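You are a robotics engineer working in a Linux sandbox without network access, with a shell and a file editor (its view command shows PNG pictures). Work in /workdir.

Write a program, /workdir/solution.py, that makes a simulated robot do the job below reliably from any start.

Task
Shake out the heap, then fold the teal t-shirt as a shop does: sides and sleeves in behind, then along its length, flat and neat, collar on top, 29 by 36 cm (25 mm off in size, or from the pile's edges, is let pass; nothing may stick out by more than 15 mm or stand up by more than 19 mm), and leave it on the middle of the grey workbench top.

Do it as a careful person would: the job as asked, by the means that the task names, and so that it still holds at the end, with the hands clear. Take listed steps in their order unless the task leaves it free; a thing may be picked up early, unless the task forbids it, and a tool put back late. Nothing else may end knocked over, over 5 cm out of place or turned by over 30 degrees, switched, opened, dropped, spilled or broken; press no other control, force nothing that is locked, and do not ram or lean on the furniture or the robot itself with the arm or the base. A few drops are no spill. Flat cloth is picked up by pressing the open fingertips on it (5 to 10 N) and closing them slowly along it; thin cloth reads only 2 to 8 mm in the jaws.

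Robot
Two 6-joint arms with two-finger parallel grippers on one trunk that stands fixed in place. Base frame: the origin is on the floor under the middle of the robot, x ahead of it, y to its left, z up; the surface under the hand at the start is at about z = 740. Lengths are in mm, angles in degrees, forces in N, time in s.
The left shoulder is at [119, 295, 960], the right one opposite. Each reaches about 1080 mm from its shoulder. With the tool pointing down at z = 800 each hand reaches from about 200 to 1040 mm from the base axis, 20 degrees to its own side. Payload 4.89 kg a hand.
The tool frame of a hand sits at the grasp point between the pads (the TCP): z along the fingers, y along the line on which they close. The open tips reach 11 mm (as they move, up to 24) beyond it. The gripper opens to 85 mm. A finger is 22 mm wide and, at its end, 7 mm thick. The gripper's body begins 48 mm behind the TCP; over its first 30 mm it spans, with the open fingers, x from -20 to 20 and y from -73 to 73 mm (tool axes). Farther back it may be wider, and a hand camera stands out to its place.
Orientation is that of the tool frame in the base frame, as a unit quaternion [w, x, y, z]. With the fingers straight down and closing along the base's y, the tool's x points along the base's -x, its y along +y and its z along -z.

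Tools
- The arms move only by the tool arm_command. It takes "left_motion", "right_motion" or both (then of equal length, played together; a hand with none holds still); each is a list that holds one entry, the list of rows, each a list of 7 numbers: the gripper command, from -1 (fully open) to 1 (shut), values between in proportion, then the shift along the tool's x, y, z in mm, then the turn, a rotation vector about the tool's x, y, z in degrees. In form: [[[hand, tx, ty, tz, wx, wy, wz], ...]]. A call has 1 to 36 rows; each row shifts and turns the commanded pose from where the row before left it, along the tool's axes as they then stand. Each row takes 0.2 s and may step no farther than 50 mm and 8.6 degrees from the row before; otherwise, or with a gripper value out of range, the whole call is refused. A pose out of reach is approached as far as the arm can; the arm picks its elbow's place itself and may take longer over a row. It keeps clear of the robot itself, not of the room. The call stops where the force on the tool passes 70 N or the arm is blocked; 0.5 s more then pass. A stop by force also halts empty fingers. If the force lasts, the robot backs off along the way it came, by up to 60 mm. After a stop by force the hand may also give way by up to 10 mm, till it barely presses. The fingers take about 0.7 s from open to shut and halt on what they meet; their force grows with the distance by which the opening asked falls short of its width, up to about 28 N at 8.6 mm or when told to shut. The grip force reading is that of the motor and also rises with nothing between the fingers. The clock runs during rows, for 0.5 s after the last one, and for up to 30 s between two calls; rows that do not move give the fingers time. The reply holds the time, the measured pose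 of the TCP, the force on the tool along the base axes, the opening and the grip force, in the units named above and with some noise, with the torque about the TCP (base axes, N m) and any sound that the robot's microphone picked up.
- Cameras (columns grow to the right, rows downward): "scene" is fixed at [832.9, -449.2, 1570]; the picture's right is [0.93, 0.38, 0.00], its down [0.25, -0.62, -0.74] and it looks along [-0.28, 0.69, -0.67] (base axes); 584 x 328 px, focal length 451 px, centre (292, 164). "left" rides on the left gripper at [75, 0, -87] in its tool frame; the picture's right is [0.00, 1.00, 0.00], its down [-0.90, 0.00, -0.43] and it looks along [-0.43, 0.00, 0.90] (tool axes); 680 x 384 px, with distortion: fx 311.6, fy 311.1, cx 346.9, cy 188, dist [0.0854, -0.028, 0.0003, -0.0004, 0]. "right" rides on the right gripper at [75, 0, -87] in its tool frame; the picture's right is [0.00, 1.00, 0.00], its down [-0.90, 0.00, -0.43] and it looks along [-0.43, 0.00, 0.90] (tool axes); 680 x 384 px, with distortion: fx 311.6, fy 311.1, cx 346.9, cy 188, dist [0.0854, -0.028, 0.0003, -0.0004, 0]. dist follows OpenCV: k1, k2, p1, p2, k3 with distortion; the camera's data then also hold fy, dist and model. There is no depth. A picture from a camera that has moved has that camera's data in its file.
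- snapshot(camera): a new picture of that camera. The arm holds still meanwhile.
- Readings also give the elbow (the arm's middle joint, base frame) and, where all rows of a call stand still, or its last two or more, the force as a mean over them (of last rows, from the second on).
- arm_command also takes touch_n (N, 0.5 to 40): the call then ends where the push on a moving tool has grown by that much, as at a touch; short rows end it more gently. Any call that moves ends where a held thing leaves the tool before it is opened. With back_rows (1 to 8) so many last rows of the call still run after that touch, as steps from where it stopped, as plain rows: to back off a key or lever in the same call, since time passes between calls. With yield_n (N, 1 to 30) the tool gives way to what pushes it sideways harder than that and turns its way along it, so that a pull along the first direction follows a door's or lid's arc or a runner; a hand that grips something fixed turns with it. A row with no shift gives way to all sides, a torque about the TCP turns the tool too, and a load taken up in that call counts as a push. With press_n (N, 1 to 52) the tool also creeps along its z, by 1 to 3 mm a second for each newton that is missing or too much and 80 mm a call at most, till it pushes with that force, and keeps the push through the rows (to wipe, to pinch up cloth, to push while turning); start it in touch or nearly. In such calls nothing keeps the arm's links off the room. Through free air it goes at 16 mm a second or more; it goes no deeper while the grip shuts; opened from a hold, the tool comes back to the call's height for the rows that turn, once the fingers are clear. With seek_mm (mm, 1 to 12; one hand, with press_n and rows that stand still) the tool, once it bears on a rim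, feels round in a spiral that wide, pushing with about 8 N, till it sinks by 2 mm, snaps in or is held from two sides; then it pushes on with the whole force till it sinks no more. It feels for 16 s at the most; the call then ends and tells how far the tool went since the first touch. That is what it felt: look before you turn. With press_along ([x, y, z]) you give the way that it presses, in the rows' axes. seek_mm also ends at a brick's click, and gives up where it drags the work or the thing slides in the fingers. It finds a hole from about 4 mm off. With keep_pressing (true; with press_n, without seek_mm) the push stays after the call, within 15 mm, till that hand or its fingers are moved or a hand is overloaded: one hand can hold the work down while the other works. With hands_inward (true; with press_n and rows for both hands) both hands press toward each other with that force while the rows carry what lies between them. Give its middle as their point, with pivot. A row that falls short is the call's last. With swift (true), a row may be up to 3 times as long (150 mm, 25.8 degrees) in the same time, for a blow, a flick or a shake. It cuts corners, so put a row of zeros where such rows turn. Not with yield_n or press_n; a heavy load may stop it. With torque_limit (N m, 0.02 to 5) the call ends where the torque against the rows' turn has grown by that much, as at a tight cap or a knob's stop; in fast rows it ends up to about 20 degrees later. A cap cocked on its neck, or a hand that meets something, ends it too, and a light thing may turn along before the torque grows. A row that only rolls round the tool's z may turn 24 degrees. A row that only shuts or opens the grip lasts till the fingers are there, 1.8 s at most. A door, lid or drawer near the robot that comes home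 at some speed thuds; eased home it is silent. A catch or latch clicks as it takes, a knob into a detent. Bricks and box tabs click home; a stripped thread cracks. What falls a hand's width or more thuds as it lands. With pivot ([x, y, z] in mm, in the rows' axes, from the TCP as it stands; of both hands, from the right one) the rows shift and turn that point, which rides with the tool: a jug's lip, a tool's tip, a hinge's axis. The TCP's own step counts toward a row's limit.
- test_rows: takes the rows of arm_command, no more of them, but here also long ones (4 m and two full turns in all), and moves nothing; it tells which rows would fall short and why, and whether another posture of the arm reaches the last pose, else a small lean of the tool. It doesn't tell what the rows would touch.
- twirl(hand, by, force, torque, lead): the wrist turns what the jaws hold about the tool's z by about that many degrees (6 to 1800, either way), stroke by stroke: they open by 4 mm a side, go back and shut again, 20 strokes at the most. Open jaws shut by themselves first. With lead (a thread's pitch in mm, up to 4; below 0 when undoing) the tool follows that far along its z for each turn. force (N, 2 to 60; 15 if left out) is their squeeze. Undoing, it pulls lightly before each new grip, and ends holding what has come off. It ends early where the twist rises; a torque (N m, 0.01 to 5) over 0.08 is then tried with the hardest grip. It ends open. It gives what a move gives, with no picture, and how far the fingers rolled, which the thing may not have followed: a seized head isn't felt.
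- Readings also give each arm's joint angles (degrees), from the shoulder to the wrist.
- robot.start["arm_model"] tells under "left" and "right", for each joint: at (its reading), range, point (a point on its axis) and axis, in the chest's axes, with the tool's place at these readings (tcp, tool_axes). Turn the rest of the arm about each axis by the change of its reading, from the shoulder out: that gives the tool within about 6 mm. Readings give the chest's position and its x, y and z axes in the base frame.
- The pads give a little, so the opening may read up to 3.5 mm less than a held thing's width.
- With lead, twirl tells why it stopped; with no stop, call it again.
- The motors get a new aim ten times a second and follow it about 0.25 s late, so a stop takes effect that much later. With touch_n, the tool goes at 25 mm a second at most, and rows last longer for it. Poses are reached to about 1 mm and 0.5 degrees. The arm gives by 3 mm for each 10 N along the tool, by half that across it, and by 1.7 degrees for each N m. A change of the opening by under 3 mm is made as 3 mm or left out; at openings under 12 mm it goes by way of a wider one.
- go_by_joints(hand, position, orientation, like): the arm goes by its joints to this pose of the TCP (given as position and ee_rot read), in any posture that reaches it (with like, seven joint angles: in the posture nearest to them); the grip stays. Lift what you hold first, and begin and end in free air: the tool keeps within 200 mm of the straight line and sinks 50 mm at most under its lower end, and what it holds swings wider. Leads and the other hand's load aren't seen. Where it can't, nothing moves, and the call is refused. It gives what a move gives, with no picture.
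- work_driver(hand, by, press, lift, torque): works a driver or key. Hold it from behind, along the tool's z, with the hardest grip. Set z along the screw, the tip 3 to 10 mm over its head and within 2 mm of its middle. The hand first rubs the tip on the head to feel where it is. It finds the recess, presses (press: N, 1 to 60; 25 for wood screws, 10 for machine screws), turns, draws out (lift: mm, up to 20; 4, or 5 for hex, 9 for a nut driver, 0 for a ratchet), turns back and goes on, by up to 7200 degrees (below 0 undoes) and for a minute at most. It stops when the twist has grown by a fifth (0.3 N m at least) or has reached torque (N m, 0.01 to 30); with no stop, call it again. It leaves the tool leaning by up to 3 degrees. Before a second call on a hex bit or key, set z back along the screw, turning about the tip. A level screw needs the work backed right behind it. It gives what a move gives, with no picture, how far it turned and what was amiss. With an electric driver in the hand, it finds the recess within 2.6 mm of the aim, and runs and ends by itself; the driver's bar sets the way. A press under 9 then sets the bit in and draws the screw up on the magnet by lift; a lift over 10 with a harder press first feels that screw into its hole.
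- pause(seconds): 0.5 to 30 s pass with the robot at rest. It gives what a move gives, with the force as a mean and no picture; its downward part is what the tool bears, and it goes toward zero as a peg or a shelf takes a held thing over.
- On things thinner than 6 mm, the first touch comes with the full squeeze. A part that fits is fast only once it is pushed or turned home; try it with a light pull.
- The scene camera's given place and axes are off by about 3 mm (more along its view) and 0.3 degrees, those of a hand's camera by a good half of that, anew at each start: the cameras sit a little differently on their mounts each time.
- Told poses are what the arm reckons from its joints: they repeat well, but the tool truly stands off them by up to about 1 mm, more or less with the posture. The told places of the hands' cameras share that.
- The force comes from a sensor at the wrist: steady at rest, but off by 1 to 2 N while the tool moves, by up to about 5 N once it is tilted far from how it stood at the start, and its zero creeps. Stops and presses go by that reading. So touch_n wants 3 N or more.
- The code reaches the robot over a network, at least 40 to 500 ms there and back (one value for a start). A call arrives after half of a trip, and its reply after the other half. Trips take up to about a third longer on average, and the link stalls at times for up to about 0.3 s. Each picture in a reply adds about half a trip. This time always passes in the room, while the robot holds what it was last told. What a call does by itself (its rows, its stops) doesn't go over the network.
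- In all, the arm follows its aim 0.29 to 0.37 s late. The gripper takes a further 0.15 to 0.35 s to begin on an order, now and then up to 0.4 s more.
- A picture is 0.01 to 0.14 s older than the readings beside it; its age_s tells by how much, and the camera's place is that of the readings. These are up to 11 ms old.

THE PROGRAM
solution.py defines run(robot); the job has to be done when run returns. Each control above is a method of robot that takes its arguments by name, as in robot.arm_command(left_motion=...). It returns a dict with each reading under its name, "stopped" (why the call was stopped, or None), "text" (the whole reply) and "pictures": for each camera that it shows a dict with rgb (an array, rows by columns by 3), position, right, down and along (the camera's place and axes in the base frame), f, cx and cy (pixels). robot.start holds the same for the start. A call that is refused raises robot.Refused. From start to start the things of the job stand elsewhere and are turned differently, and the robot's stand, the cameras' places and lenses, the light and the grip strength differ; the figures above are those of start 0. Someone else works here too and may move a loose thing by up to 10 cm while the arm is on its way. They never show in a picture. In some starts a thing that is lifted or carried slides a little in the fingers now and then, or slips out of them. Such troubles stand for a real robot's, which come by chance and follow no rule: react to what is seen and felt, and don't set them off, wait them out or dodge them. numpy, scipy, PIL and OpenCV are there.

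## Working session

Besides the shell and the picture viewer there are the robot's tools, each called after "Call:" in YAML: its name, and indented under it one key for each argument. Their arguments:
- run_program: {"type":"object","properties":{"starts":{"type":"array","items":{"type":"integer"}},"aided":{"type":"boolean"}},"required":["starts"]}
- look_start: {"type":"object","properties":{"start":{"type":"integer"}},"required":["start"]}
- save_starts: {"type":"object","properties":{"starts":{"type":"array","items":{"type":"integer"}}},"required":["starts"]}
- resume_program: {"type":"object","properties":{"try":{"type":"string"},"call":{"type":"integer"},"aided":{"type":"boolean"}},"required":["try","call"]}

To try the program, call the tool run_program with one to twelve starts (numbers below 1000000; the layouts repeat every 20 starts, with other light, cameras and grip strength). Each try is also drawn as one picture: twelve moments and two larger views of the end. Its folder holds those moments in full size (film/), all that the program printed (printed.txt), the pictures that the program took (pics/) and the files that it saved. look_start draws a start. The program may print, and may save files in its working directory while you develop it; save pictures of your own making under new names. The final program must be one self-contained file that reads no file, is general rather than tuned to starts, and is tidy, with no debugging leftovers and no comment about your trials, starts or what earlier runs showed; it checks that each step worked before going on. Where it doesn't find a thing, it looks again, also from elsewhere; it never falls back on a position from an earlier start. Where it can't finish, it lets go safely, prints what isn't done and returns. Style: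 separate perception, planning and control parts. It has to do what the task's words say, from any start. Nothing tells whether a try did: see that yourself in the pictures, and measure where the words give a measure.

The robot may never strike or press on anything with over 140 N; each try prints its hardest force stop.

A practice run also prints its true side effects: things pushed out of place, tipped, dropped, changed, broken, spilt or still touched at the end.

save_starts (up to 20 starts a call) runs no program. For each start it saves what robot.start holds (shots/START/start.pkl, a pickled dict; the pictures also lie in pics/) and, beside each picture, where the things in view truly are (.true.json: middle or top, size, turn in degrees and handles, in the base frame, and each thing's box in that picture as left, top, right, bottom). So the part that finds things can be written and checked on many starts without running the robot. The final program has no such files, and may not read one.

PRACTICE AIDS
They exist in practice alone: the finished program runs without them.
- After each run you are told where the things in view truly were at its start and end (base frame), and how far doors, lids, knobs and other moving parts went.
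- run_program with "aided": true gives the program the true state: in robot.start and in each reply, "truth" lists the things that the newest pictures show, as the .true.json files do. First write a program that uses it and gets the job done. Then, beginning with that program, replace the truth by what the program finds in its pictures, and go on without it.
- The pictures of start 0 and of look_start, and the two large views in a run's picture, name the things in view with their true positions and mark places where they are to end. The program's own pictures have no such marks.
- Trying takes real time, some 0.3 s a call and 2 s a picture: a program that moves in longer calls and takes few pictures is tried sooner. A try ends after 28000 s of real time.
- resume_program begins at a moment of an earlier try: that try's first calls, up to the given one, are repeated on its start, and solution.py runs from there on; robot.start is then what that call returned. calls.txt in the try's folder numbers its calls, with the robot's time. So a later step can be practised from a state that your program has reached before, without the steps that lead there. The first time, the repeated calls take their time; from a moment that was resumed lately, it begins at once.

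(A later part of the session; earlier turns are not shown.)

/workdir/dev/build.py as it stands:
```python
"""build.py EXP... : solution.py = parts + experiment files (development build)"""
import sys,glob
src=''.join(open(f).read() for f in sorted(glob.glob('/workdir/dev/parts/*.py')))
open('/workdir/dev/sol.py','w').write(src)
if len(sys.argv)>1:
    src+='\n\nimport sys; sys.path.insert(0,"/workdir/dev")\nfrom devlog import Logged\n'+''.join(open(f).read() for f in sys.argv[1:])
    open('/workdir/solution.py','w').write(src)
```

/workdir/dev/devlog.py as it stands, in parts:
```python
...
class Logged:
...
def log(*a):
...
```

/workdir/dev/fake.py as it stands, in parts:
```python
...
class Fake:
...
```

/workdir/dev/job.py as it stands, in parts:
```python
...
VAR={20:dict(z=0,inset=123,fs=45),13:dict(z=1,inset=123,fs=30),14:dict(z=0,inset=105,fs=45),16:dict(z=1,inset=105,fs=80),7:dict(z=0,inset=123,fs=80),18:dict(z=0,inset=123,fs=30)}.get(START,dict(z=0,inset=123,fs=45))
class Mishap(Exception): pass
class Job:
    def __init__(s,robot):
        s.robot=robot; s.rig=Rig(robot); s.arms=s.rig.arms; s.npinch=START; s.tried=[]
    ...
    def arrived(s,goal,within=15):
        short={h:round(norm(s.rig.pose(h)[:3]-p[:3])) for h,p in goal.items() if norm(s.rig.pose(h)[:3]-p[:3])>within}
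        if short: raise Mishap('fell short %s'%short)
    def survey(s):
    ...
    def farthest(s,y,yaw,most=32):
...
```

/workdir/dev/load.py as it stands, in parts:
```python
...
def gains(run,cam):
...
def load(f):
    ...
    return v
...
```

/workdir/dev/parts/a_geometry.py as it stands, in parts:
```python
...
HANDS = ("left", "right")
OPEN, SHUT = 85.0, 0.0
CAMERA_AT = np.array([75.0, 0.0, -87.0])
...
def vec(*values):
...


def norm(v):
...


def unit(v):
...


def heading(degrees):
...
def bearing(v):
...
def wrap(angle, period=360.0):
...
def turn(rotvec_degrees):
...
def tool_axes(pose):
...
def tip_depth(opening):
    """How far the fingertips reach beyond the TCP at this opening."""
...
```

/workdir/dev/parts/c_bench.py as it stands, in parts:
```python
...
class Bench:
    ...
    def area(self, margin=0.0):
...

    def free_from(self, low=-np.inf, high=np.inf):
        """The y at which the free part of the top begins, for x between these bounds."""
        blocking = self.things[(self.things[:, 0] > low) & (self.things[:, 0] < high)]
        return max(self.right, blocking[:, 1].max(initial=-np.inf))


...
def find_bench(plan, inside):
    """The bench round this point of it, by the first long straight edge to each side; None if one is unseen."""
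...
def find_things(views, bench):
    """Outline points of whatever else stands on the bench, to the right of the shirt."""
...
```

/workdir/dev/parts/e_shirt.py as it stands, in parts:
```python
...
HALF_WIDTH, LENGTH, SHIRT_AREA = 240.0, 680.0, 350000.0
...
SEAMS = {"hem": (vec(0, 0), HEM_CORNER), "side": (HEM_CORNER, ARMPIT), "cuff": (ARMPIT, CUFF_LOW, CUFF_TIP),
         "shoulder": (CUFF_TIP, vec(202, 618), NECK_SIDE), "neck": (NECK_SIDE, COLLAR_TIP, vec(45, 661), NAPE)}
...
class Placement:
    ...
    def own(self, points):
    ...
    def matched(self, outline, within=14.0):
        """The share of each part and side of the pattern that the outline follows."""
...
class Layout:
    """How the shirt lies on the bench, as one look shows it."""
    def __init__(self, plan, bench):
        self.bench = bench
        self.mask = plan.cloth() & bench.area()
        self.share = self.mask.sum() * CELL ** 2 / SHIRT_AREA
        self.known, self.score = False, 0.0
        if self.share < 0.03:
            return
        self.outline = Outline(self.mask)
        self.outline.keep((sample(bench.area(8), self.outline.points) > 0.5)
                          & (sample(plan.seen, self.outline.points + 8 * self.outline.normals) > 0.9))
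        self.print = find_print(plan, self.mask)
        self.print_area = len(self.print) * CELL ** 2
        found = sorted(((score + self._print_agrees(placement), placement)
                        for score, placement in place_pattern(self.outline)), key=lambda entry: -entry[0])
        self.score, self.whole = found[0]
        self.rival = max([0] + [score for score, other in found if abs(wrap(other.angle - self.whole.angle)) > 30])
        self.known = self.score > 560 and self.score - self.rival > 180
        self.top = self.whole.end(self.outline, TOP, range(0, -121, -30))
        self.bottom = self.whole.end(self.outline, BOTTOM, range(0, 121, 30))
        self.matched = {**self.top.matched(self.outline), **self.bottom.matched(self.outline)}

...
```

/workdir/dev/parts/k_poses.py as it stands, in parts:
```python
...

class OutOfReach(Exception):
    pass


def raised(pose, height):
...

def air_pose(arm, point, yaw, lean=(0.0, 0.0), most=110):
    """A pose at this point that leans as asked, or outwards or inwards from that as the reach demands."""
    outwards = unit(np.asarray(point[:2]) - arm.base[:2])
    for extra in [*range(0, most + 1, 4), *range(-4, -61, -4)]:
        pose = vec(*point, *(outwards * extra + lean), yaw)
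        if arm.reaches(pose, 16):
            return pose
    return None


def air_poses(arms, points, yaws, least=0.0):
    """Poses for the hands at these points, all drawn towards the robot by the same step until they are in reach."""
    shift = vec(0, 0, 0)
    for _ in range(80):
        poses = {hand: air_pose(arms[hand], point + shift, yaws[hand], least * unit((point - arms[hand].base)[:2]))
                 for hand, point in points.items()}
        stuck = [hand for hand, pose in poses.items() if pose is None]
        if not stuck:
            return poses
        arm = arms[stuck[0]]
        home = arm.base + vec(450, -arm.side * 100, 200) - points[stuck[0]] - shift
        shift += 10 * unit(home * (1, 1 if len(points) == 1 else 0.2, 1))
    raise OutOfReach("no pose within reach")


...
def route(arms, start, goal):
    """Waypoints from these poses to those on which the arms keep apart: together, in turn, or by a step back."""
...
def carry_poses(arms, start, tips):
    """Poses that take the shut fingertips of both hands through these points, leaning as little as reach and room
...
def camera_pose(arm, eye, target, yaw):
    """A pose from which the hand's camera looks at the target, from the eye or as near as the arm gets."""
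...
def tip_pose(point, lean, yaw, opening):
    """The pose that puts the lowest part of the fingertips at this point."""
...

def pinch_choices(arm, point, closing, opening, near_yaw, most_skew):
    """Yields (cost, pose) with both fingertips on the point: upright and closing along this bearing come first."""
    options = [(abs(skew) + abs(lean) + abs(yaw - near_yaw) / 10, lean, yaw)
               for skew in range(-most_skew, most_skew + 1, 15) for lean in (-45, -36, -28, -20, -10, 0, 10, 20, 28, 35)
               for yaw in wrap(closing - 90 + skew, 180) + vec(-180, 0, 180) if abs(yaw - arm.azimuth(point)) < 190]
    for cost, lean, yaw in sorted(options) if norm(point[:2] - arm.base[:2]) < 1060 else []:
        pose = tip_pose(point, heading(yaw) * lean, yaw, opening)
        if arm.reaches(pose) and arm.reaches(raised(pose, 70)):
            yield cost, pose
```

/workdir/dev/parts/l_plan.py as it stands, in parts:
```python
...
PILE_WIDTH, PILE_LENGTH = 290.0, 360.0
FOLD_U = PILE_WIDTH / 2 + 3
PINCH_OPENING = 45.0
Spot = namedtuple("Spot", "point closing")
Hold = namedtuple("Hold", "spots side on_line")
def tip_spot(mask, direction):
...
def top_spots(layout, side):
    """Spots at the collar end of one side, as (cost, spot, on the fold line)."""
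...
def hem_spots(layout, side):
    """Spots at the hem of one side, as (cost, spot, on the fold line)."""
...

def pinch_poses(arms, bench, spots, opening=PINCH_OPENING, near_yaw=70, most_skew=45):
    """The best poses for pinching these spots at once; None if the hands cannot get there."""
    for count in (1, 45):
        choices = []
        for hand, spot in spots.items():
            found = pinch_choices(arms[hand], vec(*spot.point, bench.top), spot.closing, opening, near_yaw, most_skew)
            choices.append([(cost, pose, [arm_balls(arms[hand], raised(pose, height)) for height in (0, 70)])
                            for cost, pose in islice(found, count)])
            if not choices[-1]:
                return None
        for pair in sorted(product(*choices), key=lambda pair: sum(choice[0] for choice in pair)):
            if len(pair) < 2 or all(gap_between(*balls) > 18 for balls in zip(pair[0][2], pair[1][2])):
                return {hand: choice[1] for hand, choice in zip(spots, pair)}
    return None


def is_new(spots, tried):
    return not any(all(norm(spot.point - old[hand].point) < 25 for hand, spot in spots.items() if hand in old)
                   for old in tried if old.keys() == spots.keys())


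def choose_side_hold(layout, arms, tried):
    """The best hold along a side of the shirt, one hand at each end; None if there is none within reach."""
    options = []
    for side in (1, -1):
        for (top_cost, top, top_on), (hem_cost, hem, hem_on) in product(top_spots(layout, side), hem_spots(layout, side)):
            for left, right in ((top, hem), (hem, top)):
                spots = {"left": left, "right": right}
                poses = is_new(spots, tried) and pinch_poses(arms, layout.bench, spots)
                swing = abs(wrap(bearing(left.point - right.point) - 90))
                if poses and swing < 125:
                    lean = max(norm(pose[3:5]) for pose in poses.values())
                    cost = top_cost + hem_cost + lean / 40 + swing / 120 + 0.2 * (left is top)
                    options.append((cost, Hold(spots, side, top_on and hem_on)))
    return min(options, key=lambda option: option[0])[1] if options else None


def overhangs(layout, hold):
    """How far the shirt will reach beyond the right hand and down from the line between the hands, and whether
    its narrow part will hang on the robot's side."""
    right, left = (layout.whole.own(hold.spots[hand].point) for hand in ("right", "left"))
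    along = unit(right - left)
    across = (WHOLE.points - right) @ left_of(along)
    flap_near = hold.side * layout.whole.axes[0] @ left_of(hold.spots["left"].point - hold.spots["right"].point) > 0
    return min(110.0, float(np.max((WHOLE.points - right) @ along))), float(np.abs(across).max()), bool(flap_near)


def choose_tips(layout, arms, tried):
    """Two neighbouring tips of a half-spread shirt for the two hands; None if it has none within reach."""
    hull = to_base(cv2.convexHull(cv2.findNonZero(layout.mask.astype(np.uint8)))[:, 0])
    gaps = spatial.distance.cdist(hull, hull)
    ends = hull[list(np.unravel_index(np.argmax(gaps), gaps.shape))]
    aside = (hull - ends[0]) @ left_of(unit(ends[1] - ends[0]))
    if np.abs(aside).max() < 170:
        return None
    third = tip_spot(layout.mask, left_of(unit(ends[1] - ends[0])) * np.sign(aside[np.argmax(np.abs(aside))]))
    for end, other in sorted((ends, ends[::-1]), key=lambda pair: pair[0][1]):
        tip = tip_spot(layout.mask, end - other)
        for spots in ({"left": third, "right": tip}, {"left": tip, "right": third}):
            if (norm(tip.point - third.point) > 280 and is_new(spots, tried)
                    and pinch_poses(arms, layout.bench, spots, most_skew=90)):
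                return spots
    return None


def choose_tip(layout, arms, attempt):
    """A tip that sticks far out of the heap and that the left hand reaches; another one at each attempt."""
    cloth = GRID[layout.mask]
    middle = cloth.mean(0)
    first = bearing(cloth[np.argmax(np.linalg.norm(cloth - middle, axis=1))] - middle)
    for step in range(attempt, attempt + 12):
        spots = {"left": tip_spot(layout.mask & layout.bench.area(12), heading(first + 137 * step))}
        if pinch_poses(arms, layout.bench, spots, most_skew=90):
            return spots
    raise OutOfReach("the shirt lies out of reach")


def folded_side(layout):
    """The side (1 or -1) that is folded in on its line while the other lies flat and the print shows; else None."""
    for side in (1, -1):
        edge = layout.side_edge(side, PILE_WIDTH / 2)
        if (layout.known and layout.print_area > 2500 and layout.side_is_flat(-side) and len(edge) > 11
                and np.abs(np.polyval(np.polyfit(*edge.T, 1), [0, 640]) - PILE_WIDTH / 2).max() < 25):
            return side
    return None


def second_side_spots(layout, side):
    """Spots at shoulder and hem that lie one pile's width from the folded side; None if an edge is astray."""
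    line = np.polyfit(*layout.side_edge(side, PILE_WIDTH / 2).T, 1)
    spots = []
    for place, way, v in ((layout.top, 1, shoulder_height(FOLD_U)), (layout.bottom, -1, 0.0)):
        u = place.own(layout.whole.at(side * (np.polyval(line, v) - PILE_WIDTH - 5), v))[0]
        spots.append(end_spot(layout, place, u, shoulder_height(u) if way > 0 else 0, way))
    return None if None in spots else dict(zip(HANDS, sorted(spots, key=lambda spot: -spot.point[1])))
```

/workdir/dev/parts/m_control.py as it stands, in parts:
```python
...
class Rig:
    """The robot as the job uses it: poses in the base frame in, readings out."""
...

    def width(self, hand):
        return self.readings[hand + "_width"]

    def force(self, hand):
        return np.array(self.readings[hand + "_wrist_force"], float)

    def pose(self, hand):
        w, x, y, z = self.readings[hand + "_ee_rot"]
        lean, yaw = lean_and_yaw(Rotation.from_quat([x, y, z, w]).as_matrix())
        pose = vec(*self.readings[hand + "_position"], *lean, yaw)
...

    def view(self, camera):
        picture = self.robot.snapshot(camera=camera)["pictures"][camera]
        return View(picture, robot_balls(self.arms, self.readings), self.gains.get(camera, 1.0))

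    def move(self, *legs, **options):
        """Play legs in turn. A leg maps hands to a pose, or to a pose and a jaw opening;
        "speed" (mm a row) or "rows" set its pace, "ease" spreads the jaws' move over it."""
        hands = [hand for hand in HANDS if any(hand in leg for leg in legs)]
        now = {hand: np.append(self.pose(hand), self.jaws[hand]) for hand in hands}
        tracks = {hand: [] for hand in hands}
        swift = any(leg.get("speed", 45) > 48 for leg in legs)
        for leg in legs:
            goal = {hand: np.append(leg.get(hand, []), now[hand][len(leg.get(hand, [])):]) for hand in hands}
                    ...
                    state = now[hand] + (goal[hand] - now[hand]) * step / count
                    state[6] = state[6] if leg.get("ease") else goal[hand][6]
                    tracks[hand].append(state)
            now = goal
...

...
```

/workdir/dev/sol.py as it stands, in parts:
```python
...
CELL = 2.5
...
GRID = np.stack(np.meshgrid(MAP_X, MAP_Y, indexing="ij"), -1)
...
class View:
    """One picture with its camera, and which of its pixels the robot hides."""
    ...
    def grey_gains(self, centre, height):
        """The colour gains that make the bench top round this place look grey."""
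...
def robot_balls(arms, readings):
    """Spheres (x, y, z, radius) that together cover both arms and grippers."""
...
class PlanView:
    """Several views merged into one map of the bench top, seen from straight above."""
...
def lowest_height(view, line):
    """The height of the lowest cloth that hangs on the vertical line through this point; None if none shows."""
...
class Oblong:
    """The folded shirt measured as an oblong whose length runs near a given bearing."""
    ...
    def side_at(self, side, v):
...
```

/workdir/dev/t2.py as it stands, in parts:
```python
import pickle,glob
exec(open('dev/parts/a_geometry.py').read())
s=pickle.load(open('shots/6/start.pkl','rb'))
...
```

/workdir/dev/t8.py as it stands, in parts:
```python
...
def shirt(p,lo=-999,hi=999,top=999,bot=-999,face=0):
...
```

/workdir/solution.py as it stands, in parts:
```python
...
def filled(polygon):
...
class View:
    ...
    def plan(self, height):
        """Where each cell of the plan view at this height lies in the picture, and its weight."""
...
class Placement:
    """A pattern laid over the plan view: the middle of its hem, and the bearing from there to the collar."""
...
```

```bash
cd /workdir/dev; cp -r parts parts_old; python - <<'E'
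import re
p='parts/l_plan.py'; s=open(p).read()
s=s.replace('''def is_new(spots, tried):
    return not any(all(norm(spot.point - old[hand].point) < 25 for hand, spot in spots.items() if hand in old)
                   for old in tried if old.keys() == spots.keys())
''','''def worth_trying(spots, failed):
    """Whether these spots have failed fewer than two times."""
    return sum(all(norm(spot.point - old[hand].point) < 25 for hand, spot in spots.items())
               for old in failed if old.keys() == spots.keys()) < 2
''')
a=s.index('def choose_side_hold'); b=s.index('def overhangs')
s=s[:a]+'''def choose_side_hold(layout, arms, failed):
    """The best hold along a side, the left hand at the shoulder and the right at the hem; None if none is in reach."""
    options = []
    for side in (1, -1):
        for (top_cost, top, top_on), (hem_cost, hem, hem_on) in product(top_spots(layout, side), hem_spots(layout, side)):
            spots = {"left": top, "right": hem}
            swing = abs(wrap(bearing(top.point - hem.point) - 90))
            poses = swing < 125 and worth_trying(spots, failed) and pinch_poses(arms, layout.bench, spots)
            if poses:
                lean = max(norm(pose[3:5]) for pose in poses.values())
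                options.append((top_cost + hem_cost + lean / 40 + swing / 120, Hold(spots, side, top_on and hem_on)))
    return min(options, key=lambda option: option[0])[1] if options else None


'''+s[b:]
s=s.replace('def choose_tips(layout, arms, tried):','def choose_tips(layout, arms, failed):').replace('is_new(spots, tried)','worth_trying(spots, failed)')
a=s.index('def choose_tip(layout'); b=s.index('def folded_side')
s=s[:a]+'''def choose_tip(layout, arms, ways, failed):
    """The cloth's tip for the left hand towards the first of these bearings that has one within reach."""
    for way in ways:
        spots = {"left": tip_spot(layout.mask & layout.bench.area(12), heading(way))}
        if worth_trying(spots, failed) and pinch_poses(arms, layout.bench, spots, most_skew=90):
            return spots
    return None


def ways_round(layout):
    """Bearings all round the cloth, beginning with the one in which it sticks out farthest."""
    cloth = GRID[layout.mask]
    middle = cloth.mean(0)
    first = bearing(cloth[np.argmax(np.linalg.norm(cloth - middle, axis=1))] - middle)
    return [first + 137 * step for step in range(12)]


'''+s[b:]
s=s.replace('''    return None if None in spots else dict(zip(HANDS, sorted(spots, key=lambda spot: -spot.point[1])))
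''','''    return None if None in spots else dict(zip(HANDS, spots))


def across_spots(strip, v):
    """Spots near both long edges of the strip at this place along it, the left hand's on the far side."""
    middle = (strip.side_at(1, v) + strip.side_at(-1, v)) / 2
    points = sorted((strip.place.at(middle + side * GRIP_U, v) for side in (-1, 1)), key=lambda point: -point[0])
    return {hand: Spot(point, strip.place.angle) for hand, point in zip(HANDS, points)}


def strip_place(arms, bench):
    """Where to lay the strip, as the x of its middle line and the y of its hem: such that the pile ends as near the
    middle of the top as the right hand's reach allows."""
    least_x, least_y = max(bench.near + 275, 600.0), bench.free_from() + 65
    best = vec(max(least_x, bench.middle[0] - 30), max(least_y, bench.middle[1] - 120))
    for share in np.linspace(0, 1, 11):
        x, y = best + (vec(least_x, least_y) - best) * share
        spots = {"right": Spot(vec(x - GRIP_U + 15, y + LENGTH - TOP_HALF + 15), 90.0)}
        if pinch_poses(arms, bench, spots, near_yaw=0, most_skew=0):
            break
    return x, y
''')
s=s.replace('''PINCH_OPENING = 45.0
''','''HEM_TUCK, TOP_HALF, GRIP_U = 140.0, 352.0, 112.0
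PINCH_OPENING = 45.0
''')
s=s.replace('def pinch_poses(arms, bench, spots, opening=PINCH_OPENING, near_yaw=70, most_skew=45):','def pinch_poses(arms, bench, spots, near_yaw=70, most_skew=45):')
s=s.replace('''            found = pinch_choices(arms[hand], vec(*spot.point, bench.top), spot.closing, opening, near_yaw, most_skew)
''','''            found = pinch_choices(arms[hand], vec(*spot.point, bench.top), spot.closing, near_yaw, most_skew)
''')
s=s.replace('PINCH_OPENING = 45.0\n','')
open(p,'w').write(s)
p='parts/k_poses.py'; s=open(p).read()
s=s.replace('def pinch_choices(arm, point, closing, opening, near_yaw, most_skew):','def pinch_choices(arm, point, closing, near_yaw, most_skew):').replace('pose = tip_pose(point, heading(yaw) * lean, yaw, opening)','pose = tip_pose(point, heading(yaw) * lean, yaw, PINCH_OPENING)')
s=s.replace('''class OutOfReach(Exception):
    pass
''','''class Mishap(Exception):
    """A step cannot be done, or did not do what it should."""
''').replace('raise OutOfReach(','raise Mishap(')
s=s.replace('''def air_pose(arm,''','''def all_raised(poses, height):
    return {hand: raised(pose, height) for hand, pose in poses.items()}


def with_jaws(poses, opening):
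    return {hand: np.append(pose, opening) for hand, pose in poses.items()}


def air_pose(arm,''',1)
open(p,'w').write(s)
p='parts/a_geometry.py'; s=open(p).read()
s=s.replace('OPEN, SHUT = 85.0, 0.0','OPEN, PINCH_OPENING, SHUT = 85.0, 45.0, 0.0')
open(p,'w').write(s)
p='parts/m_control.py'; s=open(p).read()
s=s.replace('''    def view(self, camera):''','''    def poses(self, hands=HANDS):
        return {hand: self.pose(hand) for hand in hands}

    def view(self, camera):''')
s=s.replace('''        """Play legs in turn. A leg maps hands to a pose, or to a pose and a jaw opening;
        "speed" (mm a row) or "rows" set its pace, "ease" spreads the jaws' move over it."""''','''        """Play legs in turn. A leg maps hands to a pose, or to a pose and a jaw opening;
        "speed" (mm a row) or "rows" set its pace."""''')
s=s.replace('''                    state[6] = state[6] if leg.get("ease") else goal[hand][6]
''','''                    state[6] = goal[hand][6]
''')
s=s.replace('''    def width(self, hand):
        return self.readings[hand + "_width"]
''','''    def width(self, hand):
        return self.readings[hand + "_width"]

    def grip(self, hand):
        return self.readings[hand + "_grasp_force"]

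    def holds(self, hand):
        return self.jaws[hand] == SHUT and self.width(hand) > 1.5
''')
s+='''
    def travel(self, goal, opening=PINCH_OPENING):
        """The legs that take these hands to these poses with the arms kept apart."""
        start = self.poses()
        return [{**stop, **with_jaws({hand: stop[hand] for hand in goal}, opening), "speed": 140}
                for stop in route(self.arms, start, {**start, **goal})]
'''
open(p,'w').write(s)
E
cat > parts/n_handler.py <<'E'


# =============================================================================
# Control: taking, carrying and laying the cloth
# =============================================================================

def pace(poses, speed):
    return {**poses, "speed": speed}


class Handler:
    """The moves that the hands make with the shirt. Each raises Mishap where it goes wrong."""

    def __init__(self, rig, bench):
        self.rig, self.arms, self.bench = rig, rig.arms, bench

    def check_held(self, hands):
        for hand in hands:
            if not self.rig.holds(hand):
                raise Mishap(f"the {hand} hand holds no cloth")

    def check_arrived(self, goal, within):
        for hand, pose in goal.items():
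            if norm(self.rig.pose(hand)[:3] - pose[:3]) > within:
                raise Mishap(f"the {hand} hand fell short")

    def carry(self, *legs, hands=HANDS):
        stopped = self.rig.move(*legs)
        self.check_held(hands)
        if stopped:
            raise Mishap(stopped)

    def yaws(self):
        return {hand: float(np.clip(pose[5], -70, 100)) for hand, pose in self.rig.poses().items()}

    def abreast(self, ys, yaws):
        """A function that gives the poses of both hands at these ys, for an x, a height over the top and a lean."""
        return lambda x, height, lean=0: air_poses(
            self.arms, {hand: vec(x, y, self.bench.top + height) for hand, y in ys.items()}, yaws, lean)

    def pinch(self, spots, aside=(), **choice):
        """Press the open fingertips on these spots and close them along the cloth."""
        rig, poses = self.rig, pinch_poses(self.arms, self.bench, spots, **choice)
        if poses is None:
            raise Mishap("the spots to pinch are out of reach")
        rig.move(*rig.travel({**all_raised(poses, 70), **dict(aside)}), pace(all_raised(poses, 16), 60),
                 all_raised(poses, 4))
        self.check_arrived(poses, 20)
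        for _ in range(3):
            if all(rig.force(hand)[2] > 2.5 for hand in spots):
                break
            rig.move({**all_raised(rig.poses(spots), -0.5), "rows": 2}, press_n=7)
        poses, rise = rig.poses(spots), tip_depth(SHUT) - tip_depth(PINCH_OPENING)
        rig.move({**all_raised(poses, -0.4), "rows": 2}, {**with_jaws(all_raised(poses, rise), SHUT), "rows": 4},
                 press_n=7)
        weak = rig.poses([hand for hand in spots if rig.holds(hand) and rig.grip(hand) < 12])
        if weak:
            rig.move({**with_jaws(all_raised(weak, 1), 14), "rows": 3},
                     {**with_jaws(all_raised(weak, 1.5), SHUT), "rows": 3})
        self.check_held(spots)

    def release(self, hands=HANDS, opening=35):
        poses = self.rig.poses(hands)
        clear = {hand: air_pose(self.arms[hand], pose[:3] + vec(0, 0, 50) - 70 * tool_axes(pose)[:, 2], pose[5], pose[3:5])
                 for hand, pose in poses.items()}
        self.rig.move({**with_jaws(all_raised(poses, 3), opening), "rows": 4}, {**all_raised(poses, 40), "rows": 2},
                      {**{hand: pose for hand, pose in clear.items() if pose is not None}, "rows": 2})

    def set_down(self):
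        """Put whatever the hands still hold back on the free part of the top, and let go."""
        rig, bench = self.rig, self.bench
        held = [hand for hand in HANDS if rig.holds(hand)]
        if any(rig.pose(hand)[2] > bench.top + 300 or not bench.is_free(rig.pose(hand)) for hand in held):
            poses = rig.poses()
            up = air_poses(self.arms, {hand: vec(*pose[:2], max(pose[2], bench.top + 420)) for hand, pose in poses.items()},
                           {hand: pose[5] for hand, pose in poses.items()})
            middle = bench.free_from() + 300 + {("left",): -200, ("right",): 250}.get(tuple(held), 0)
            at = self.abreast({"left": middle + 250, "right": middle - 250}, self.yaws())
            rig.move(pace(up, 90))
            rig.move(*[pace(stop, 140) for stop in route(self.arms, up, at(480, 780, 25))],
                     pace(at(bench.near + 430, 710, 25), 100),
                     *[pace({hand: at(x, height)[hand] for hand in held}, 100)
                       for x, height in ((bench.near + 400, 510), (bench.near + 130, 60))])
        self.release()

    def hang_and_trail(self):
        """Shake what the left hand holds, then draw it out over the top; returns its length."""
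        rig, bench = self.rig, self.bench
        x, y, here = max(bench.near + 170, 500), bench.free_from() + 190, rig.pose("left")
        yaw = float(np.clip(here[5], -90, 90))

        def left(point, lean, spin=yaw):
            return air_poses(self.arms, {"left": point}, {"left": spin}, lean)

        def eye(place, target):
            return {"right": camera_pose(self.arms["right"], vec(x, y, bench.top) + place, vec(x, y, bench.top) + target, 90)}

        top = left(vec(x, y, bench.top + 900), 40)
        halfway = left(vec((x + here[0]) / 2, (y + here[1]) / 2, bench.top + 410), 10, (yaw + here[5]) / 2)
        self.carry(pace({"left": raised(here, 50)}, 60), pace(halfway, 120),
                   pace({**top, **eye(vec(-80, -450, 440), vec(0, 0, 260))}, 130),
                   *[pace(all_raised(top, drop), 140) for drop in (-220, 0, -220, 0)], {**top, "rows": 2}, hands=["left"])
        height, lowest = rig.pose("left")[2] - bench.top, lowest_height(rig.view("right"), top["left"][:2])
        length = 750.0 if lowest is None else float(np.clip(height + bench.top - lowest, 450, 900))
        end = left(vec(x, y + min(520, length), bench.top + max(100, length - 420)), 10)
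        self.carry(pace(left(vec(x, y, bench.top + min(length, height)), 20), 100),
                   pace({**end, **eye(vec(-60, -120, 400), vec(0, 20, 0))}, 80), hands=["left"])
        return length

    def trailing_tip(self):
        mask = PlanView([self.rig.view("right")], self.bench.top + 6).cloth() & self.bench.area()
        if mask.sum() * CELL ** 2 < 3000:
            raise Mishap("the trailing end does not show")
        return tip_spot(mask, vec(0, -1))

    def shake_out(self, spots, twice):
        """Hang the shirt from this spot, if twice then again from its lowest tip, and spread it between the hands."""
        for again in (False, True)[:1 + twice]:
            if again:
                self.release(["left"])
                spots = {"left": self.trailing_tip()}
            aside = vec(450, min(self.bench.free_from() - 250, spots["left"].point[1] - 450), self.bench.top + 410)
            self.pinch(spots, air_poses(self.arms, {"right": aside}, {"right": 120}), most_skew=90)
            length = self.hang_and_trail()
        self.pinch({"right": self.trailing_tip()}, most_skew=90)
        self.spread(length - 90)

    def stretch(self, x, height, middle, gap, yaws):
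        """Lift with both hands, bring them abreast and part them till the cloth is taut; returns their distance."""
        rig, poses = self.rig, self.rig.poses()
        goal = self.abreast({"left": middle + gap / 2, "right": middle - gap / 2}, yaws)(x, height, 20)
        up, between = all_raised(poses, 70), poses["left"][:2] - poses["right"][:2]
        legs, swing = [pace(up, 60)], wrap(bearing(between) - 90)
        if abs(swing) > 40:
            half = {hand: (up[hand] + goal[hand]) / 2 for hand in HANDS}
            centre = (half["left"][:3] + half["right"][:3]) / 2
            spoke = vec(*heading(90 + swing / 2), 0) * (norm(between) + gap) / 4
            legs.append(pace(air_poses(self.arms, {"left": centre + spoke, "right": centre - spoke},
                                       {hand: half[hand][5] for hand in HANDS}, 10), 120))
        self.carry(*legs, pace(goal, 120))
        self.check_arrived(goal, 40)
        for _ in range(3):
            apart = {hand: pose[:3] + vec(0, 80 * self.arms[hand].side, 0) for hand, pose in rig.poses().items()}
            if (rig.move(pace(air_poses(self.arms, apart, yaws, 20), 5), touch_n=4.5)
                    or min(abs(rig.force(hand)[1]) for hand in HANDS) > 2.5):
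                break
        self.check_held(HANDS)
        return rig.pose("left")[1] - rig.pose("right")[1]

    def lay_near(self, at, depth, end):
        """Shake the hanging shirt, swing it out and draw it down towards the robot, till the hands are at this x."""
        high, low = at(480, depth + 250, 30), at(480, depth + 100, 30)
        out = min(at(end + depth + 20, depth + 30, 20)["right"][0], end + depth + 20)
        self.carry(*[pace(poses, 140) for poses in (high, low, high, low, high)], high,
                   pace(at(out, depth + 170, 30), 145), pace(at(out, depth + 20, 20), 145),
                   pace(at(0.55 * out + 0.45 * end, 0.48 * depth), 145), pace(at(end + 30, 60), 90), pace(at(end, 36), 30))
        self.release()

    def lay_away(self, at, depth, end):
        """Shake the hanging shirt and draw it over the near edge onto the top, till the hands are at this x."""
        near = self.bench.near
        start = max(255, min(end - depth - 70, near - 30), near - 90)
        high, low = at(max(start, 400), depth + 190, 10), at(max(start, 400), depth + 50, 10)
        height = min(depth + 25, end - start - 20)
        self.carry(*[pace(poses, 140) for poses in (high, low, high, low)], pace(at(start, depth + 60), 50),
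                   pace(at(start, height), 80), pace(at((start + end) / 2, (height + 50) / 2), 100),
                   pace(at(end - 40, 60), 100), pace(at(end, 36), 25))
        self.release()

    def spread(self, gap):
        """Stretch the shirt between the hands, which hold it at least this far apart, and lay it out."""
        bench, yaws = self.bench, self.yaws()
        middle = (bench.free_from() + bench.left) / 2
        gap = self.stretch(480, 680, min(middle, 330), gap, yaws) - 10
        right = min(middle - gap / 2, bench.free_from() + 100)
        self.lay_near(self.abreast({"left": right + gap, "right": right}, yaws), 540, max(bench.near + 60, 360))

    def relay(self, layout, hold, face_up):
        """Lift the shirt by one side and lay it afresh. Held on the fold line it ends face up: with that side
        tucked in behind if it lay face up already, else turned over."""
        bench = self.bench
        beyond, depth, flap_near = overhangs(layout, hold)
        middle, hem = strip_place(self.arms, bench)
        right = hem + 20 if hold.on_line else bench.free_from() + max(beyond, 25) + 15
        gap = norm(hold.spots["left"].point - hold.spots["right"].point)
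        self.pinch(hold.spots)
        yaws = self.yaws()
        gap = self.stretch(460, depth + 100, right + gap / 2 + 15, gap - (0 if hold.on_line else 40), yaws)
        at = self.abreast({"left": right + gap - (18 if hold.on_line else 10), "right": right}, yaws)
        if not hold.on_line:
            self.lay_near(at, min(depth, 560), max(bench.near + 60, 360))
        elif flap_near == face_up:
            self.lay_near(at, depth, max(bench.near + 60, 440))
        else:
            self.lay_away(at, depth, middle + PILE_WIDTH / 2)

    def fold(self, spots, way, steps, **choice):
        """Pinch two spots and take them through steps of (shift this way, height, stretch between them, speed)."""
        self.pinch(spots, **choice)
        along = unit(spots["left"].point - spots["right"].point)
        tips = [{hand: vec(*(spot.point + way * shift + along * self.arms[hand].side * stretch / 2), self.bench.top + height)
                 for hand, spot in spots.items()} for shift, height, stretch, _ in steps]
        path = carry_poses(self.arms, self.rig.poses(), tips)
        if path is None:
            raise Mishap("the fold is out of reach")
        self.carry(*[pace(poses, step[3]) for poses, step in zip(path, steps)])
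        self.release(opening=32)

    def tuck_side(self, spots, inwards):
        """Lift the fold line till side and sleeve hang, and lay it back so that they go in behind."""
        self.fold(spots, inwards, [(8, 30, 0, 40), (40, 90, 8, 45), (130, 190, 20, 45), (215, 240, 20, 45),
                                   (200, 215, 20, 30), (110, 110, 20, 45), (35, 40, 16, 45), (19, 14, 12, 20)])

    def tuck_hem(self, strip):
        """Lift the strip a little way from the hem till its end hangs, and lay it back with that end in behind."""
        v = HEM_TUCK
        self.fold(across_spots(strip, strip.bottom + v), strip.place.up,
                  [(5, 30, 0, 35), (40, 0.65 * v, 4, 45), (0.9 * v, v + 15, 6, 45), (v + 10, v + 15, 6, 30),
                   (v - 10, v - 15, 6, 25), (0.5 * v, 0.5 * v, 6, 35), (22, 35, 6, 35), (5, 18, 4, 20)], near_yaw=0)

    def turn_lower_half(self, strip):
        """Carry the strip's middle over the tucked end, so that the lower half turns over beneath the upper."""
        v = strip.top - TOP_HALF
        page = v - strip.bottom
        height = page + ARC_EXTRA
        self.fold(across_spots(strip, v), -strip.place.up,
                  [(4, 35, 0, 35), (0.3 * page, 0.45 * height, 4, 45), (0.7 * page, 0.8 * height, 6, 45),
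                   (1.1 * page, height, 6, 45), (1.5 * page, 0.8 * height, 6, 45), (1.85 * page, 0.4 * height, 6, 45),
                   (2 * page - 5, 40, 6, 35), (2 * page + 8, 24, 4, 20)], near_yaw=0, most_skew=60)
E
cat > parts/p_job.py <<'E'


# =============================================================================
# The job: look, choose the next step, do it, look again
# =============================================================================

BENCH_TOP = 740.0
ARC_EXTRA = 0.0
ROUNDS = 10
HEAP, OPENED, TURNED, STRIP, TUCKED, PILE = range(6)


class Job:
    """Keeps the stage that the shirt should have reached; each look has to bear that out."""

    def __init__(self, robot):
        self.rig = Rig(robot)
        self.bench = self.handler = None
        self.stage, self.collar_way, self.failed = HEAP, 90.0, []

    def look_from(self, eyes, ahead):
        """Pictures from all cameras, those on the hands above these places and aimed this far ahead of them."""
        rig = self.rig
        rig.move(*rig.travel({hand: camera_pose(rig.arms[hand], vec(*eye, BENCH_TOP + 660),
                                                vec(eye[0] + ahead, eye[1], BENCH_TOP), 180) for hand, eye in eyes.items()}))
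        return [rig.view(camera) for camera in (*HANDS, "scene")]

    def survey(self):
        """Find the bench, what stands on it and the shirt; None if the bench's edges do not show."""
        rig = self.rig
        balls = robot_balls(rig.arms, rig.readings)
        centre = np.mean([pose[:2] for pose in rig.poses().values()], axis=0) + vec(150, 0)
        views = []
        for camera, picture in rig.readings["pictures"].items():
            rig.gains[camera] = View(picture, balls).grey_gains(centre, BENCH_TOP)
            views.append(View(picture, balls, rig.gains[camera]))
        for dx, dy, apart in ((0, 0, 240), (-120, 60, 330), (90, -60, 200), (-40, -150, 300)):
            cloth = GRID[PlanView(views, BENCH_TOP + 40).cloth()]
            centre = cloth.mean(0) if len(cloth) * CELL ** 2 > 10000 else centre
            views = self.look_from({hand: centre + vec(dx - 110, dy + 10 + rig.arms[hand].side * apart) for hand in HANDS}, 130)
            self.bench = find_bench(PlanView(views, BENCH_TOP), centre)
            if self.bench:
                self.bench.things = find_things(views, self.bench)
                self.handler = Handler(rig, self.bench)
                return Layout(PlanView(views, BENCH_TOP + 10), self.bench)
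        return None

    def look(self):
        """How the shirt lies now, looking from other places too if it does not show."""
        bench = self.bench
        for dx, dy in ((0, 0), (-130, -170), (80, 120)):
            middle = vec(bench.near + 230 + dx, (bench.free_from() + bench.left) / 2 + dy)
            views = self.look_from({"left": middle + vec(0, 180), "right": middle - vec(0, 230)}, 110)
            layout = Layout(PlanView(views, bench.top + {STRIP: 10, TUCKED: 10, PILE: 14}.get(self.stage, 5)), bench)
            if layout.found:
                break
        return layout

    def attempt(self, name, spots, stage, move):
        print(name)
        self.failed.append(spots)
        move()
        self.stage, self.failed = stage, []

    def shake_out(self, layout, collar_way=None):
        """From a shoulder where the collar's way is known; else from any tip, and again from the lowest one."""
        arms = self.rig.arms
        ways = [] if collar_way is None else [collar_way + 50, collar_way - 50]
        shoulder = choose_tip(layout, arms, sorted(ways, key=lambda way: heading(way)[0]), self.failed)
        spots = shoulder or choose_tip(layout, arms, ways_round(layout), self.failed)
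        if spots is None:
            self.failed = []
            raise Mishap("no tip of the shirt is within reach")
        self.stage = HEAP
        self.attempt("Shaking the shirt out", spots, OPENED, lambda: self.handler.shake_out(spots, not shoulder))

    def lay_out(self, layout):
        """The next step on the way from an opened shirt to a face-up strip with its collar to the left."""
        arms, handler = self.rig.arms, self.handler
        side = layout.known and abs(wrap(layout.whole.angle - 90)) < 25 and folded_side(layout)
        second = side and second_side_spots(layout, side)
        if second and worth_trying(second, self.failed) and pinch_poses(arms, self.bench, second):
            self.collar_way = layout.whole.angle
            return self.attempt("Folding the second side in behind", second, STRIP,
                                lambda: handler.tuck_side(second, side * layout.whole.axes[0]))
        hold = layout.known and choose_side_hold(layout, arms, self.failed)
        if hold:
            face_up = layout.print_area > 200 or self.stage == TURNED
            turns = hold.on_line and not face_up and layout.share > 0.72
            return self.attempt("Laying the shirt out by one side", hold.spots, TURNED if turns else OPENED,
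                                lambda: handler.relay(layout, hold, face_up))
        tips = 0.3 < layout.share < 0.68 and choose_tips(layout, arms, self.failed)
        if tips:
            def spread():
                handler.pinch(tips, most_skew=90)
                handler.spread(norm(tips["left"].point - tips["right"].point) - 40)
            return self.attempt("Spreading the shirt by two tips", tips, OPENED, spread)
        return self.shake_out(layout, layout.whole.angle if layout.known else None)

    def fold_length(self, layout):
        """The next step on the way from the strip to the pile; True once the pile is as it should be."""
        shape = Oblong(layout.mask, self.collar_way)
        even = abs(shape.width - PILE_WIDTH) < 40 and layout.print_area > 2500
        if self.stage == PILE:
            return True
        if even and abs(shape.length - LENGTH) < 45:
            self.attempt("Tucking the hem end under", {}, TUCKED, lambda: self.handler.tuck_hem(shape))
        elif even and self.stage == TUCKED and abs(shape.length - LENGTH + HEM_TUCK) < 45:
            self.attempt("Folding along the length", {}, PILE, lambda: self.handler.turn_lower_half(shape))
        else:
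            self.shake_out(layout, self.collar_way)
        return False

    def run(self):
        """Returns what is left undone, or None."""
        layout = self.survey()
        if layout is None:
            return "the edges of the bench top were not found"
        for _ in range(ROUNDS):
            try:
                if not layout.found:
                    return "the shirt was not found on the bench top"
                if self.stage == HEAP:
                    self.shake_out(layout)
                elif self.stage < STRIP:
                    self.lay_out(layout)
                elif self.fold_length(layout):
                    return None
            except Mishap as trouble:
                print("That did not work:", trouble)
                self.handler.set_down()
            layout = self.look()
        return "the shirt is not folded neatly"


def run(robot):
    undone = Job(robot).run()
    print("Not done: " + undone if undone else "The shirt lies folded on the bench top.")
E
python - <<'E'
p='parts/c_bench.py'; s=open(p).read()
s=s.replace('''    def free_from(self, low=-np.inf, high=np.inf):
        """The y at which the free part of the top begins, for x between these bounds."""
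        blocking = self.things[(self.things[:, 0] > low) & (self.things[:, 0] < high)]
        return max(self.right, blocking[:, 1].max(initial=-np.inf))
''','''    def free_from(self):
        """The y at which the free part of the top begins."""
        return self.things[:, 1].max(initial=self.middle[1] - 330)

    def is_free(self, point):
        return self.near < point[0] < self.far and self.free_from() < point[1] < self.left
''')
open(p,'w').write(s)
p='parts/e_shirt.py'; s=open(p).read()
s=s.replace('''        self.known, self.score = False, 0.0
        if self.share < 0.03:
            return
''','''        self.found, self.known, self.score = self.share > 0.03, False, 0.0
        if not self.found:
            return
''')
open(p,'w').write(s)
E
cat > d1.py <<'E'
from devlog import log
import os,re,pickle
START=int(re.findall(r'\d+',os.getcwd())[-1]) if 'start' in os.getcwd() else 0
_print=print
def print(*a): _print(*a); log('>>',*a)
def describe(l):
    if l.score: log('LOOK share %.2f score %.0f rival %.0f angle %.0f print %.0f'%(l.share,l.score,l.rival,l.whole.angle,l.print_area),' '.join('%s %.1f/%.1f'%(k,l.matched[k,-1],l.matched[k,1]) for k in SEAMS))
_pinch=Handler.pinch
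def pinch(s,spots,aside=(),**c):
    p=pinch_poses(s.arms,s.bench,spots,**c); log('pinch',p and {h:q.round().tolist() for h,q in p.items()}); _pinch(s,spots,aside,**c)
Handler.pinch=pinch
_relay=Handler.relay
def relay(s,layout,hold,face_up):
    log('HOLD',hold.side,hold.on_line,{h:layout.whole.own(p.point).round().tolist() for h,p in hold.spots.items()},'face up',face_up,np.round(overhangs(layout,hold)),np.round(strip_place(s.arms,s.bench))); _relay(s,layout,hold,face_up)
Handler.relay=relay
class Dev(Job):
    def survey(s):
        l=super().survey(); b=s.bench
        pickle.dump((b.near,b.far,b.right,b.left,b.top,b.things,s.rig.gains),open('bench.pkl','wb'))
        log('bench',np.round([b.near,b.far,b.right,b.left]),b.free_from()); return l
    def look(s):
        l=super().look(); describe(l)
        if s.stage>=STRIP and l.found:
            o=s.shape=Oblong(l.mask,s.collar_way); w=o.sides[1]-o.sides[0]; sh=s.rig.robot.shirt()
            s.line='stage %d widths %s len %.0f out %.0f angle %.0f mid %s'%(s.stage,[int(np.median(a)) for a in np.array_split(w,5)],o.length,o.sticks_out,o.place.angle,o.middle.round())
            if sh:
                c=np.array(sh['corners'])[:,:2]; own=np.array(sh['own_corners'])
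                s.line+=' | true sides %s top %d hem from top %s z %s'%(np.linalg.norm(c-np.roll(c,1,0),axis=1).round(),sh['top_z'],(o.place.own(own[:2,:2])-(0,o.top)).round().tolist(),own[:,2])
            log('SHAPE',s.line)
        return l
    def inspect(s):
        rig,b,c=s.rig,s.bench,s.shape.middle
        rig.move(*rig.travel({'left':camera_pose(rig.arms['left'],vec(c[0]-200,c[1]+330,b.top+200),vec(*c,b.top),-60),'right':camera_pose(rig.arms['right'],vec(c[0]-300,c[1]-230,b.top+200),vec(*c,b.top),40)},OPEN))
        rig.view('left'); rig.view('right')
E
cat > d2.py <<'E'
VAR={0:dict(),1:dict(ARC_EXTRA=50),2:dict(GRIP_U=95),3:dict(HEM_TUCK=115),4:dict(GRIP_U=122),14:dict()}
def run(robot):
    globals().update(VAR.get(START,{})); log(VAR.get(START))
    s=Dev(Logged(robot)); print(s.run())
    if s.stage==PILE: s.inspect()
E
python build.py d1.py d2.py; cat t8.py; python -c "
import sys; sys.path.insert(0,'/workdir'); import solution"
```

```text
"""dry run with synthetic plan views"""
import os,sys,glob,pickle,numpy as np; sys.path.insert(0,'/workdir/dev'); sys.path.insert(0,'/workdir')
from fake import Fake
import solution as S
os.makedirs('/tmp/fk',exist_ok=True); os.chdir('/tmp/fk')
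class Plan:
    def __init__(s,mask,face): s.mask=mask; s.seen=np.ones_like(mask); s.face=face
    def cloth(s): return s.mask
def shirt(p,lo=-999,hi=999,top=999,bot=-999,face=0):
    half=S.HALF_OUTLINE; full=np.vstack([half,half[::-1]*(-1,1)])
    m=S.filled(np.array([p.at(*q) for q in full])); o=p.own(S.GRID)
    pr=S.GRID[(abs(o[...,0])<60)&(abs(o[...,1]-470)<20)] if face else np.zeros((0,2))
    return m&(o[...,0]>lo)&(o[...,0]<hi)&(o[...,1]<top)&(o[...,1]>bot),pr
real=S.find_print
S.find_print=lambda plan,m: plan.face if hasattr(plan,'face') else real(plan,m)
for a in sys.argv[1:]:
    k,mode=a.split(':'); k=int(k)
    open('log.txt','w'); print('== start',a)
    f=Fake(k,lambda cam: pickle.load(open(sorted(glob.glob('/workdir/runs/*_start%d/s*%s.pkl'%(k,cam)))[0],'rb'))['pic'])
    j=S.Job(S.Logged(f)); seq=[]; S.VAR['z']='z' in mode
    def look(height=5):
        b=j.bench; y0=b.free_from()
        if not seq:
            P=(lambda x:S.Placement((x,y0-5),90)) if 'l' in mode else (lambda x:S.Placement((x,y0+670),-90))
            X1=S.Placement((b.near+560,b.middle[1]+130),180)
            tri=S.filled(np.array([(b.near+40,y0+60),(b.near+40,y0+780),(b.near+450,y0+500)]))
            away='a' in mode; sg=(1 if 'l' in mode else -1)*(1 if away else -1); x=685+0.3*max(0,b.near-300) if away else max(b.near+60,440)+130
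            seq.extend([(tri,np.zeros((0,2))),shirt(X1,top=505),shirt(P(b.near+300),-231,231,face=1)]+([] if 'z' in mode else [shirt(P(x),*((-999,145) if sg>0 else (-145,999)),face=1)])+[shirt(P(x),-145,145,face=1),shirt(P(b.near+360),-145,145,bot=330,face=1)]); j.i=0
        j.rig.move(*j.travel({h:S.camera_pose(j.arms[h],S.vec(b.near+230,(y0+b.left)/2+dy,1400),S.vec(b.near+340,(y0+b.left)/2+dy,740),180) for h,dy in(('left',180),('right',-230))},45))
        l=S.Layout(Plan(*seq[min(j.i,len(seq)-1)]),b); j.i+=1; S.log('LOOK',l.known,round(l.score),round(l.rival),round(l.whole.angle)); return l
    j.look=look
    j.run()
    print(''.join(l[:200].rstrip()+'\n' for l in open('log.txt') if not l.startswith('  #')))
```

```bash
cd /workdir/dev; cat > t8.py <<'E'
"""dry run with synthetic plan views: t8.py START:mode (a = first side laid away)"""
import os,sys,glob,pickle,numpy as np; sys.path.insert(0,'/workdir/dev'); sys.path.insert(0,'/workdir')
from fake import Fake
import solution as S
os.makedirs('/tmp/fk',exist_ok=True); os.chdir('/tmp/fk')
class Plan:
    def __init__(s,mask,face): s.mask=mask; s.seen=np.ones_like(mask); s.face=face
    def cloth(s): return s.mask
def shirt(p,lo=-999,hi=999,top=999,bot=-999,face=0):
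    half=S.HALF_OUTLINE; full=np.vstack([half,half[::-1]*(-1,1)])
    m=S.filled(np.array([p.at(*q) for q in full])); o=p.own(S.GRID)
    pr=S.GRID[(abs(o[...,0])<60)&(abs(o[...,1]-470)<20)] if face else np.zeros((0,2))
    return m&(o[...,0]>lo)&(o[...,0]<hi)&(o[...,1]<top)&(o[...,1]>bot),pr
real=S.find_print
S.find_print=lambda plan,m: plan.face if hasattr(plan,'face') else real(plan,m)
for a in sys.argv[1:]:
    k,mode=a.split(':'); k=int(k)
    open('log.txt','w'); print('== start',a)
    f=Fake(k,lambda cam: pickle.load(open(sorted(glob.glob('/workdir/runs/*_start%d/s*%s.pkl'%(k,cam)))[0],'rb'))['pic'])
    j=S.Dev(S.Logged(f)); seq=[]
    def look():
        b=j.bench; y0=b.free_from()
        if not seq:
            x,y=S.strip_place(j.rig.arms,b); away='a' in mode
            if not away: x=max(b.near+60,440)+145
            P=S.Placement((x,y),90); tri=S.filled(np.array([(b.near+40,y0+80),(b.near+40,y0+830),(b.near+500,y0+330)]))
            full=shirt(S.Placement((b.near+270,y0+40),104),-190 if away else -999,999,face=1)
            seq.extend([(tri,np.zeros((0,2))),full,shirt(P,*((-999,145) if away else (-145,999)),face=1),shirt(P,-145,145,face=1),shirt(P,-145,145,bot=140,face=1),shirt(P,-145,145,bot=330,face=1)])
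            if 'm' in mode: seq.insert(1,shirt(S.Placement((b.near+300,y0+700),-90)))
            j.i=0
        m=S.vec(b.near+230,(y0+b.left)/2)
        j.look_from({'left':m+S.vec(0,180),'right':m-S.vec(0,230)},110)
        l=S.Layout(Plan(*seq[min(j.i,len(seq)-1)]),b); j.i+=1; S.describe(l); return l
    j.look=look
    j.handler=None
    S.Handler.trailing_tip=lambda s:S.Spot(S.vec(max(s.bench.near+170,500),s.bench.free_from()+200),0)
    print(j.run())
    if 's' in mode:
        for hands in(['left'],['right'],S.HANDS):
            j.rig.move(*j.rig.travel(j.handler.abreast({'left':700,'right':100},{'left':90,'right':90})(460,600,20)))
            j.rig.move({h:[*j.rig.pose(h),0] for h in hands}); j.handler.set_down()
    if 'v' in mode: print(''.join(l[:200].rstrip()+'\n' for l in open('log.txt') if not l.startswith('  #')))
    print('time',f.r['time'])
E
python t8.py 14:avs 14:m 4:a 4:s 0:a 1: 2:as 3:a 13:a 18:a 2>&1 | cut -c1-210
```

```text
== start 14:avs
Shaking the shirt out
Spreading the shirt by two tips
Laying the shirt out by one side
Folding the second side in behind
Tucking the hem end under
UNREACHABLE right 0 [609.0, 178.0, 1300.0, 44.0, 26.0, 211.0] 695.0 [1.745e+02 1.300e-01]
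UNREACHABLE right 1 [602.0, 113.0, 1317.0, 56.0, 38.0, 211.0] 605.0 [1.7697e+02 1.0000e-02]
UNREACHABLE right 2 [594.0, 48.0, 1335.0, 67.0, 49.0, 211.0] 534.0 [1.7612e+02 1.5000e-01]
Folding along the length
None
UNREACHABLE right 5 [828.0, -70.0, 1490.0, 48.0, 22.0, 90.0] 829.0 [72.72  0.16]
UNREACHABLE left 5 [717.0, 823.0, 1389.0, 21.0, 13.0, 90.0] 829.0 [47.93  0.09]
bench [ 398. 1199. -293.  920.] 80.0
>> Shaking the shirt out
pinch {'left': [670.0, 409.0, 762.0, -0.0, 0.0, 130.0]}
pinch {'left': [568.0, 280.0, 762.0, 0.0, 0.0, 90.0]}
pinch {'right': [568.0, 280.0, 762.0, 0.0, 0.0, 90.0]}
LOOK share 0.50 score 626 rival 389 angle 119 print 0 hem 1.0/1.0 side 0.3/0.6 cuff 0.0/0.0 shoulder 0.0/0.1 neck 0.0/0.5
>> Spreading the shirt by two tips
pinch {'left': [866.0, 416.0, 762.0, 0.0, -0.0, -8.0], 'right': [456.0, 189.0, 762.0, 0.0, 0.0, 63.0]}
LOOK share 0.82 score 1767 rival 839 angle 104 print 4800 hem 0.8/1.0 side 0.0/1.0 cuff 0.0/1.0 shoulder 0.1/1.0 neck 1.0/1.0
>> Laying the shirt out by one side
HOLD 1 True {'left': [148.0, 622.0], 'right': [148.0, 18.0]} face up True [ 19. 515.   0.] [673. 145.]
pinch {'left': [662.0, 760.0, 762.0, -0.0, 0.0, 104.0], 'right': [809.0, 164.0, 764.0, -7.0, 27.0, 104.0]}
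LOOK share 0.74 score 1518 rival 717 angle 90 print 4500 hem 1.0/0.6 side 1.0/0.0 cuff 0.2/0.0 shoulder 0.6/0.2 neck 1.0/1.0
>> Folding the second side in behind
pinch {'left': [524.0, 767.0, 762.0, -0.0, 0.0, 90.0], 'right': [524.0, 163.0, 762.0, -0.0, 0.0, 90.0]}
LOOK share 0.55 score 896 rival 651 angle 90 print 4500 hem 1.0/0.2 side 1.0/0.0 cuff 0.0/0.0 shoulder 0.3/0.0 neck 1.0/0.2
>> Tucking the hem end under
pinch {'left': [786.0, 285.0, 762.0, 0.0, 0.0, 0.0], 'right': [562.0, 284.0, 762.0, 0.0, 0.0, 0.0]}
LOOK share 0.43 score 670 rival 564 angle 90 print 4500 hem 1.0/0.2 side 1.0/0.0 cuff 0.0/0.0 shoulder 0.4/0.0 neck 1.0/0.0
>> Folding along the length
pinch {'left': [786.0, 472.0, 762.0, 0.0, 0.0, 0.0], 'right': [551.0, 466.0, 764.0, 30.0, 18.0, 30.0]}
LOOK share 0.27 score 581 rival 579 angle -0 print 4500 hem 0.4/1.0 side 0.0/1.0 cuff 0.0/0.0 shoulder 0.0/0.0 neck 0.0/0.0

time 174.40000000000006
== start 14:m
Shaking the shirt out
Spreading the shirt by two tips
Shaking the shirt out
Laying the shirt out by one side
Folding the second side in behind
Tucking the hem end under
UNREACHABLE right 0 [609.0, 178.0, 1300.0, 44.0, 26.0, 211.0] 695.0 [1.745e+02 1.300e-01]
UNREACHABLE right 1 [602.0, 113.0, 1317.0, 56.0, 38.0, 211.0] 605.0 [1.7697e+02 1.0000e-02]
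UNREACHABLE right 2 [594.0, 48.0, 1335.0, 67.0, 49.0, 211.0] 534.0 [1.7612e+02 1.5000e-01]
Folding along the length
None
time 176.60000000000002
== start 4:a
Shaking the shirt out
Spreading the shirt by two tips
Laying the shirt out by one side
Folding the second side in behind
Tucking the hem end under
Folding along the length
None
time 143.40000000000003
== start 4:s
Shaking the shirt out
Spreading the shirt by two tips
Laying the shirt out by one side
Folding the second side in behind
Tucking the hem end under
Folding along the length
None
time 171.40000000000003
== start 0:a
Shaking the shirt out
Laying the shirt out by one side
Laying the shirt out by one side
Folding the second side in behind
Tucking the hem end under
Folding along the length
None
time 140.40000000000006
== start 1:
Traceback (most recent call last):
  File "/workdir/dev/t8.py", line 37, in <module>
    print(j.run())
          ~~~~~^^
  File "/workdir/solution.py", line 1336, in run
    layout = self.survey()
  File "/workdir/solution.py", line 1381, in survey
    pickle.dump((b.near,b.far,b.right,b.left,b.top,b.things,s.rig.gains),open('bench.pkl','wb'))
                 ^^^^^^
AttributeError: 'NoneType' object has no attribute 'near'
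```

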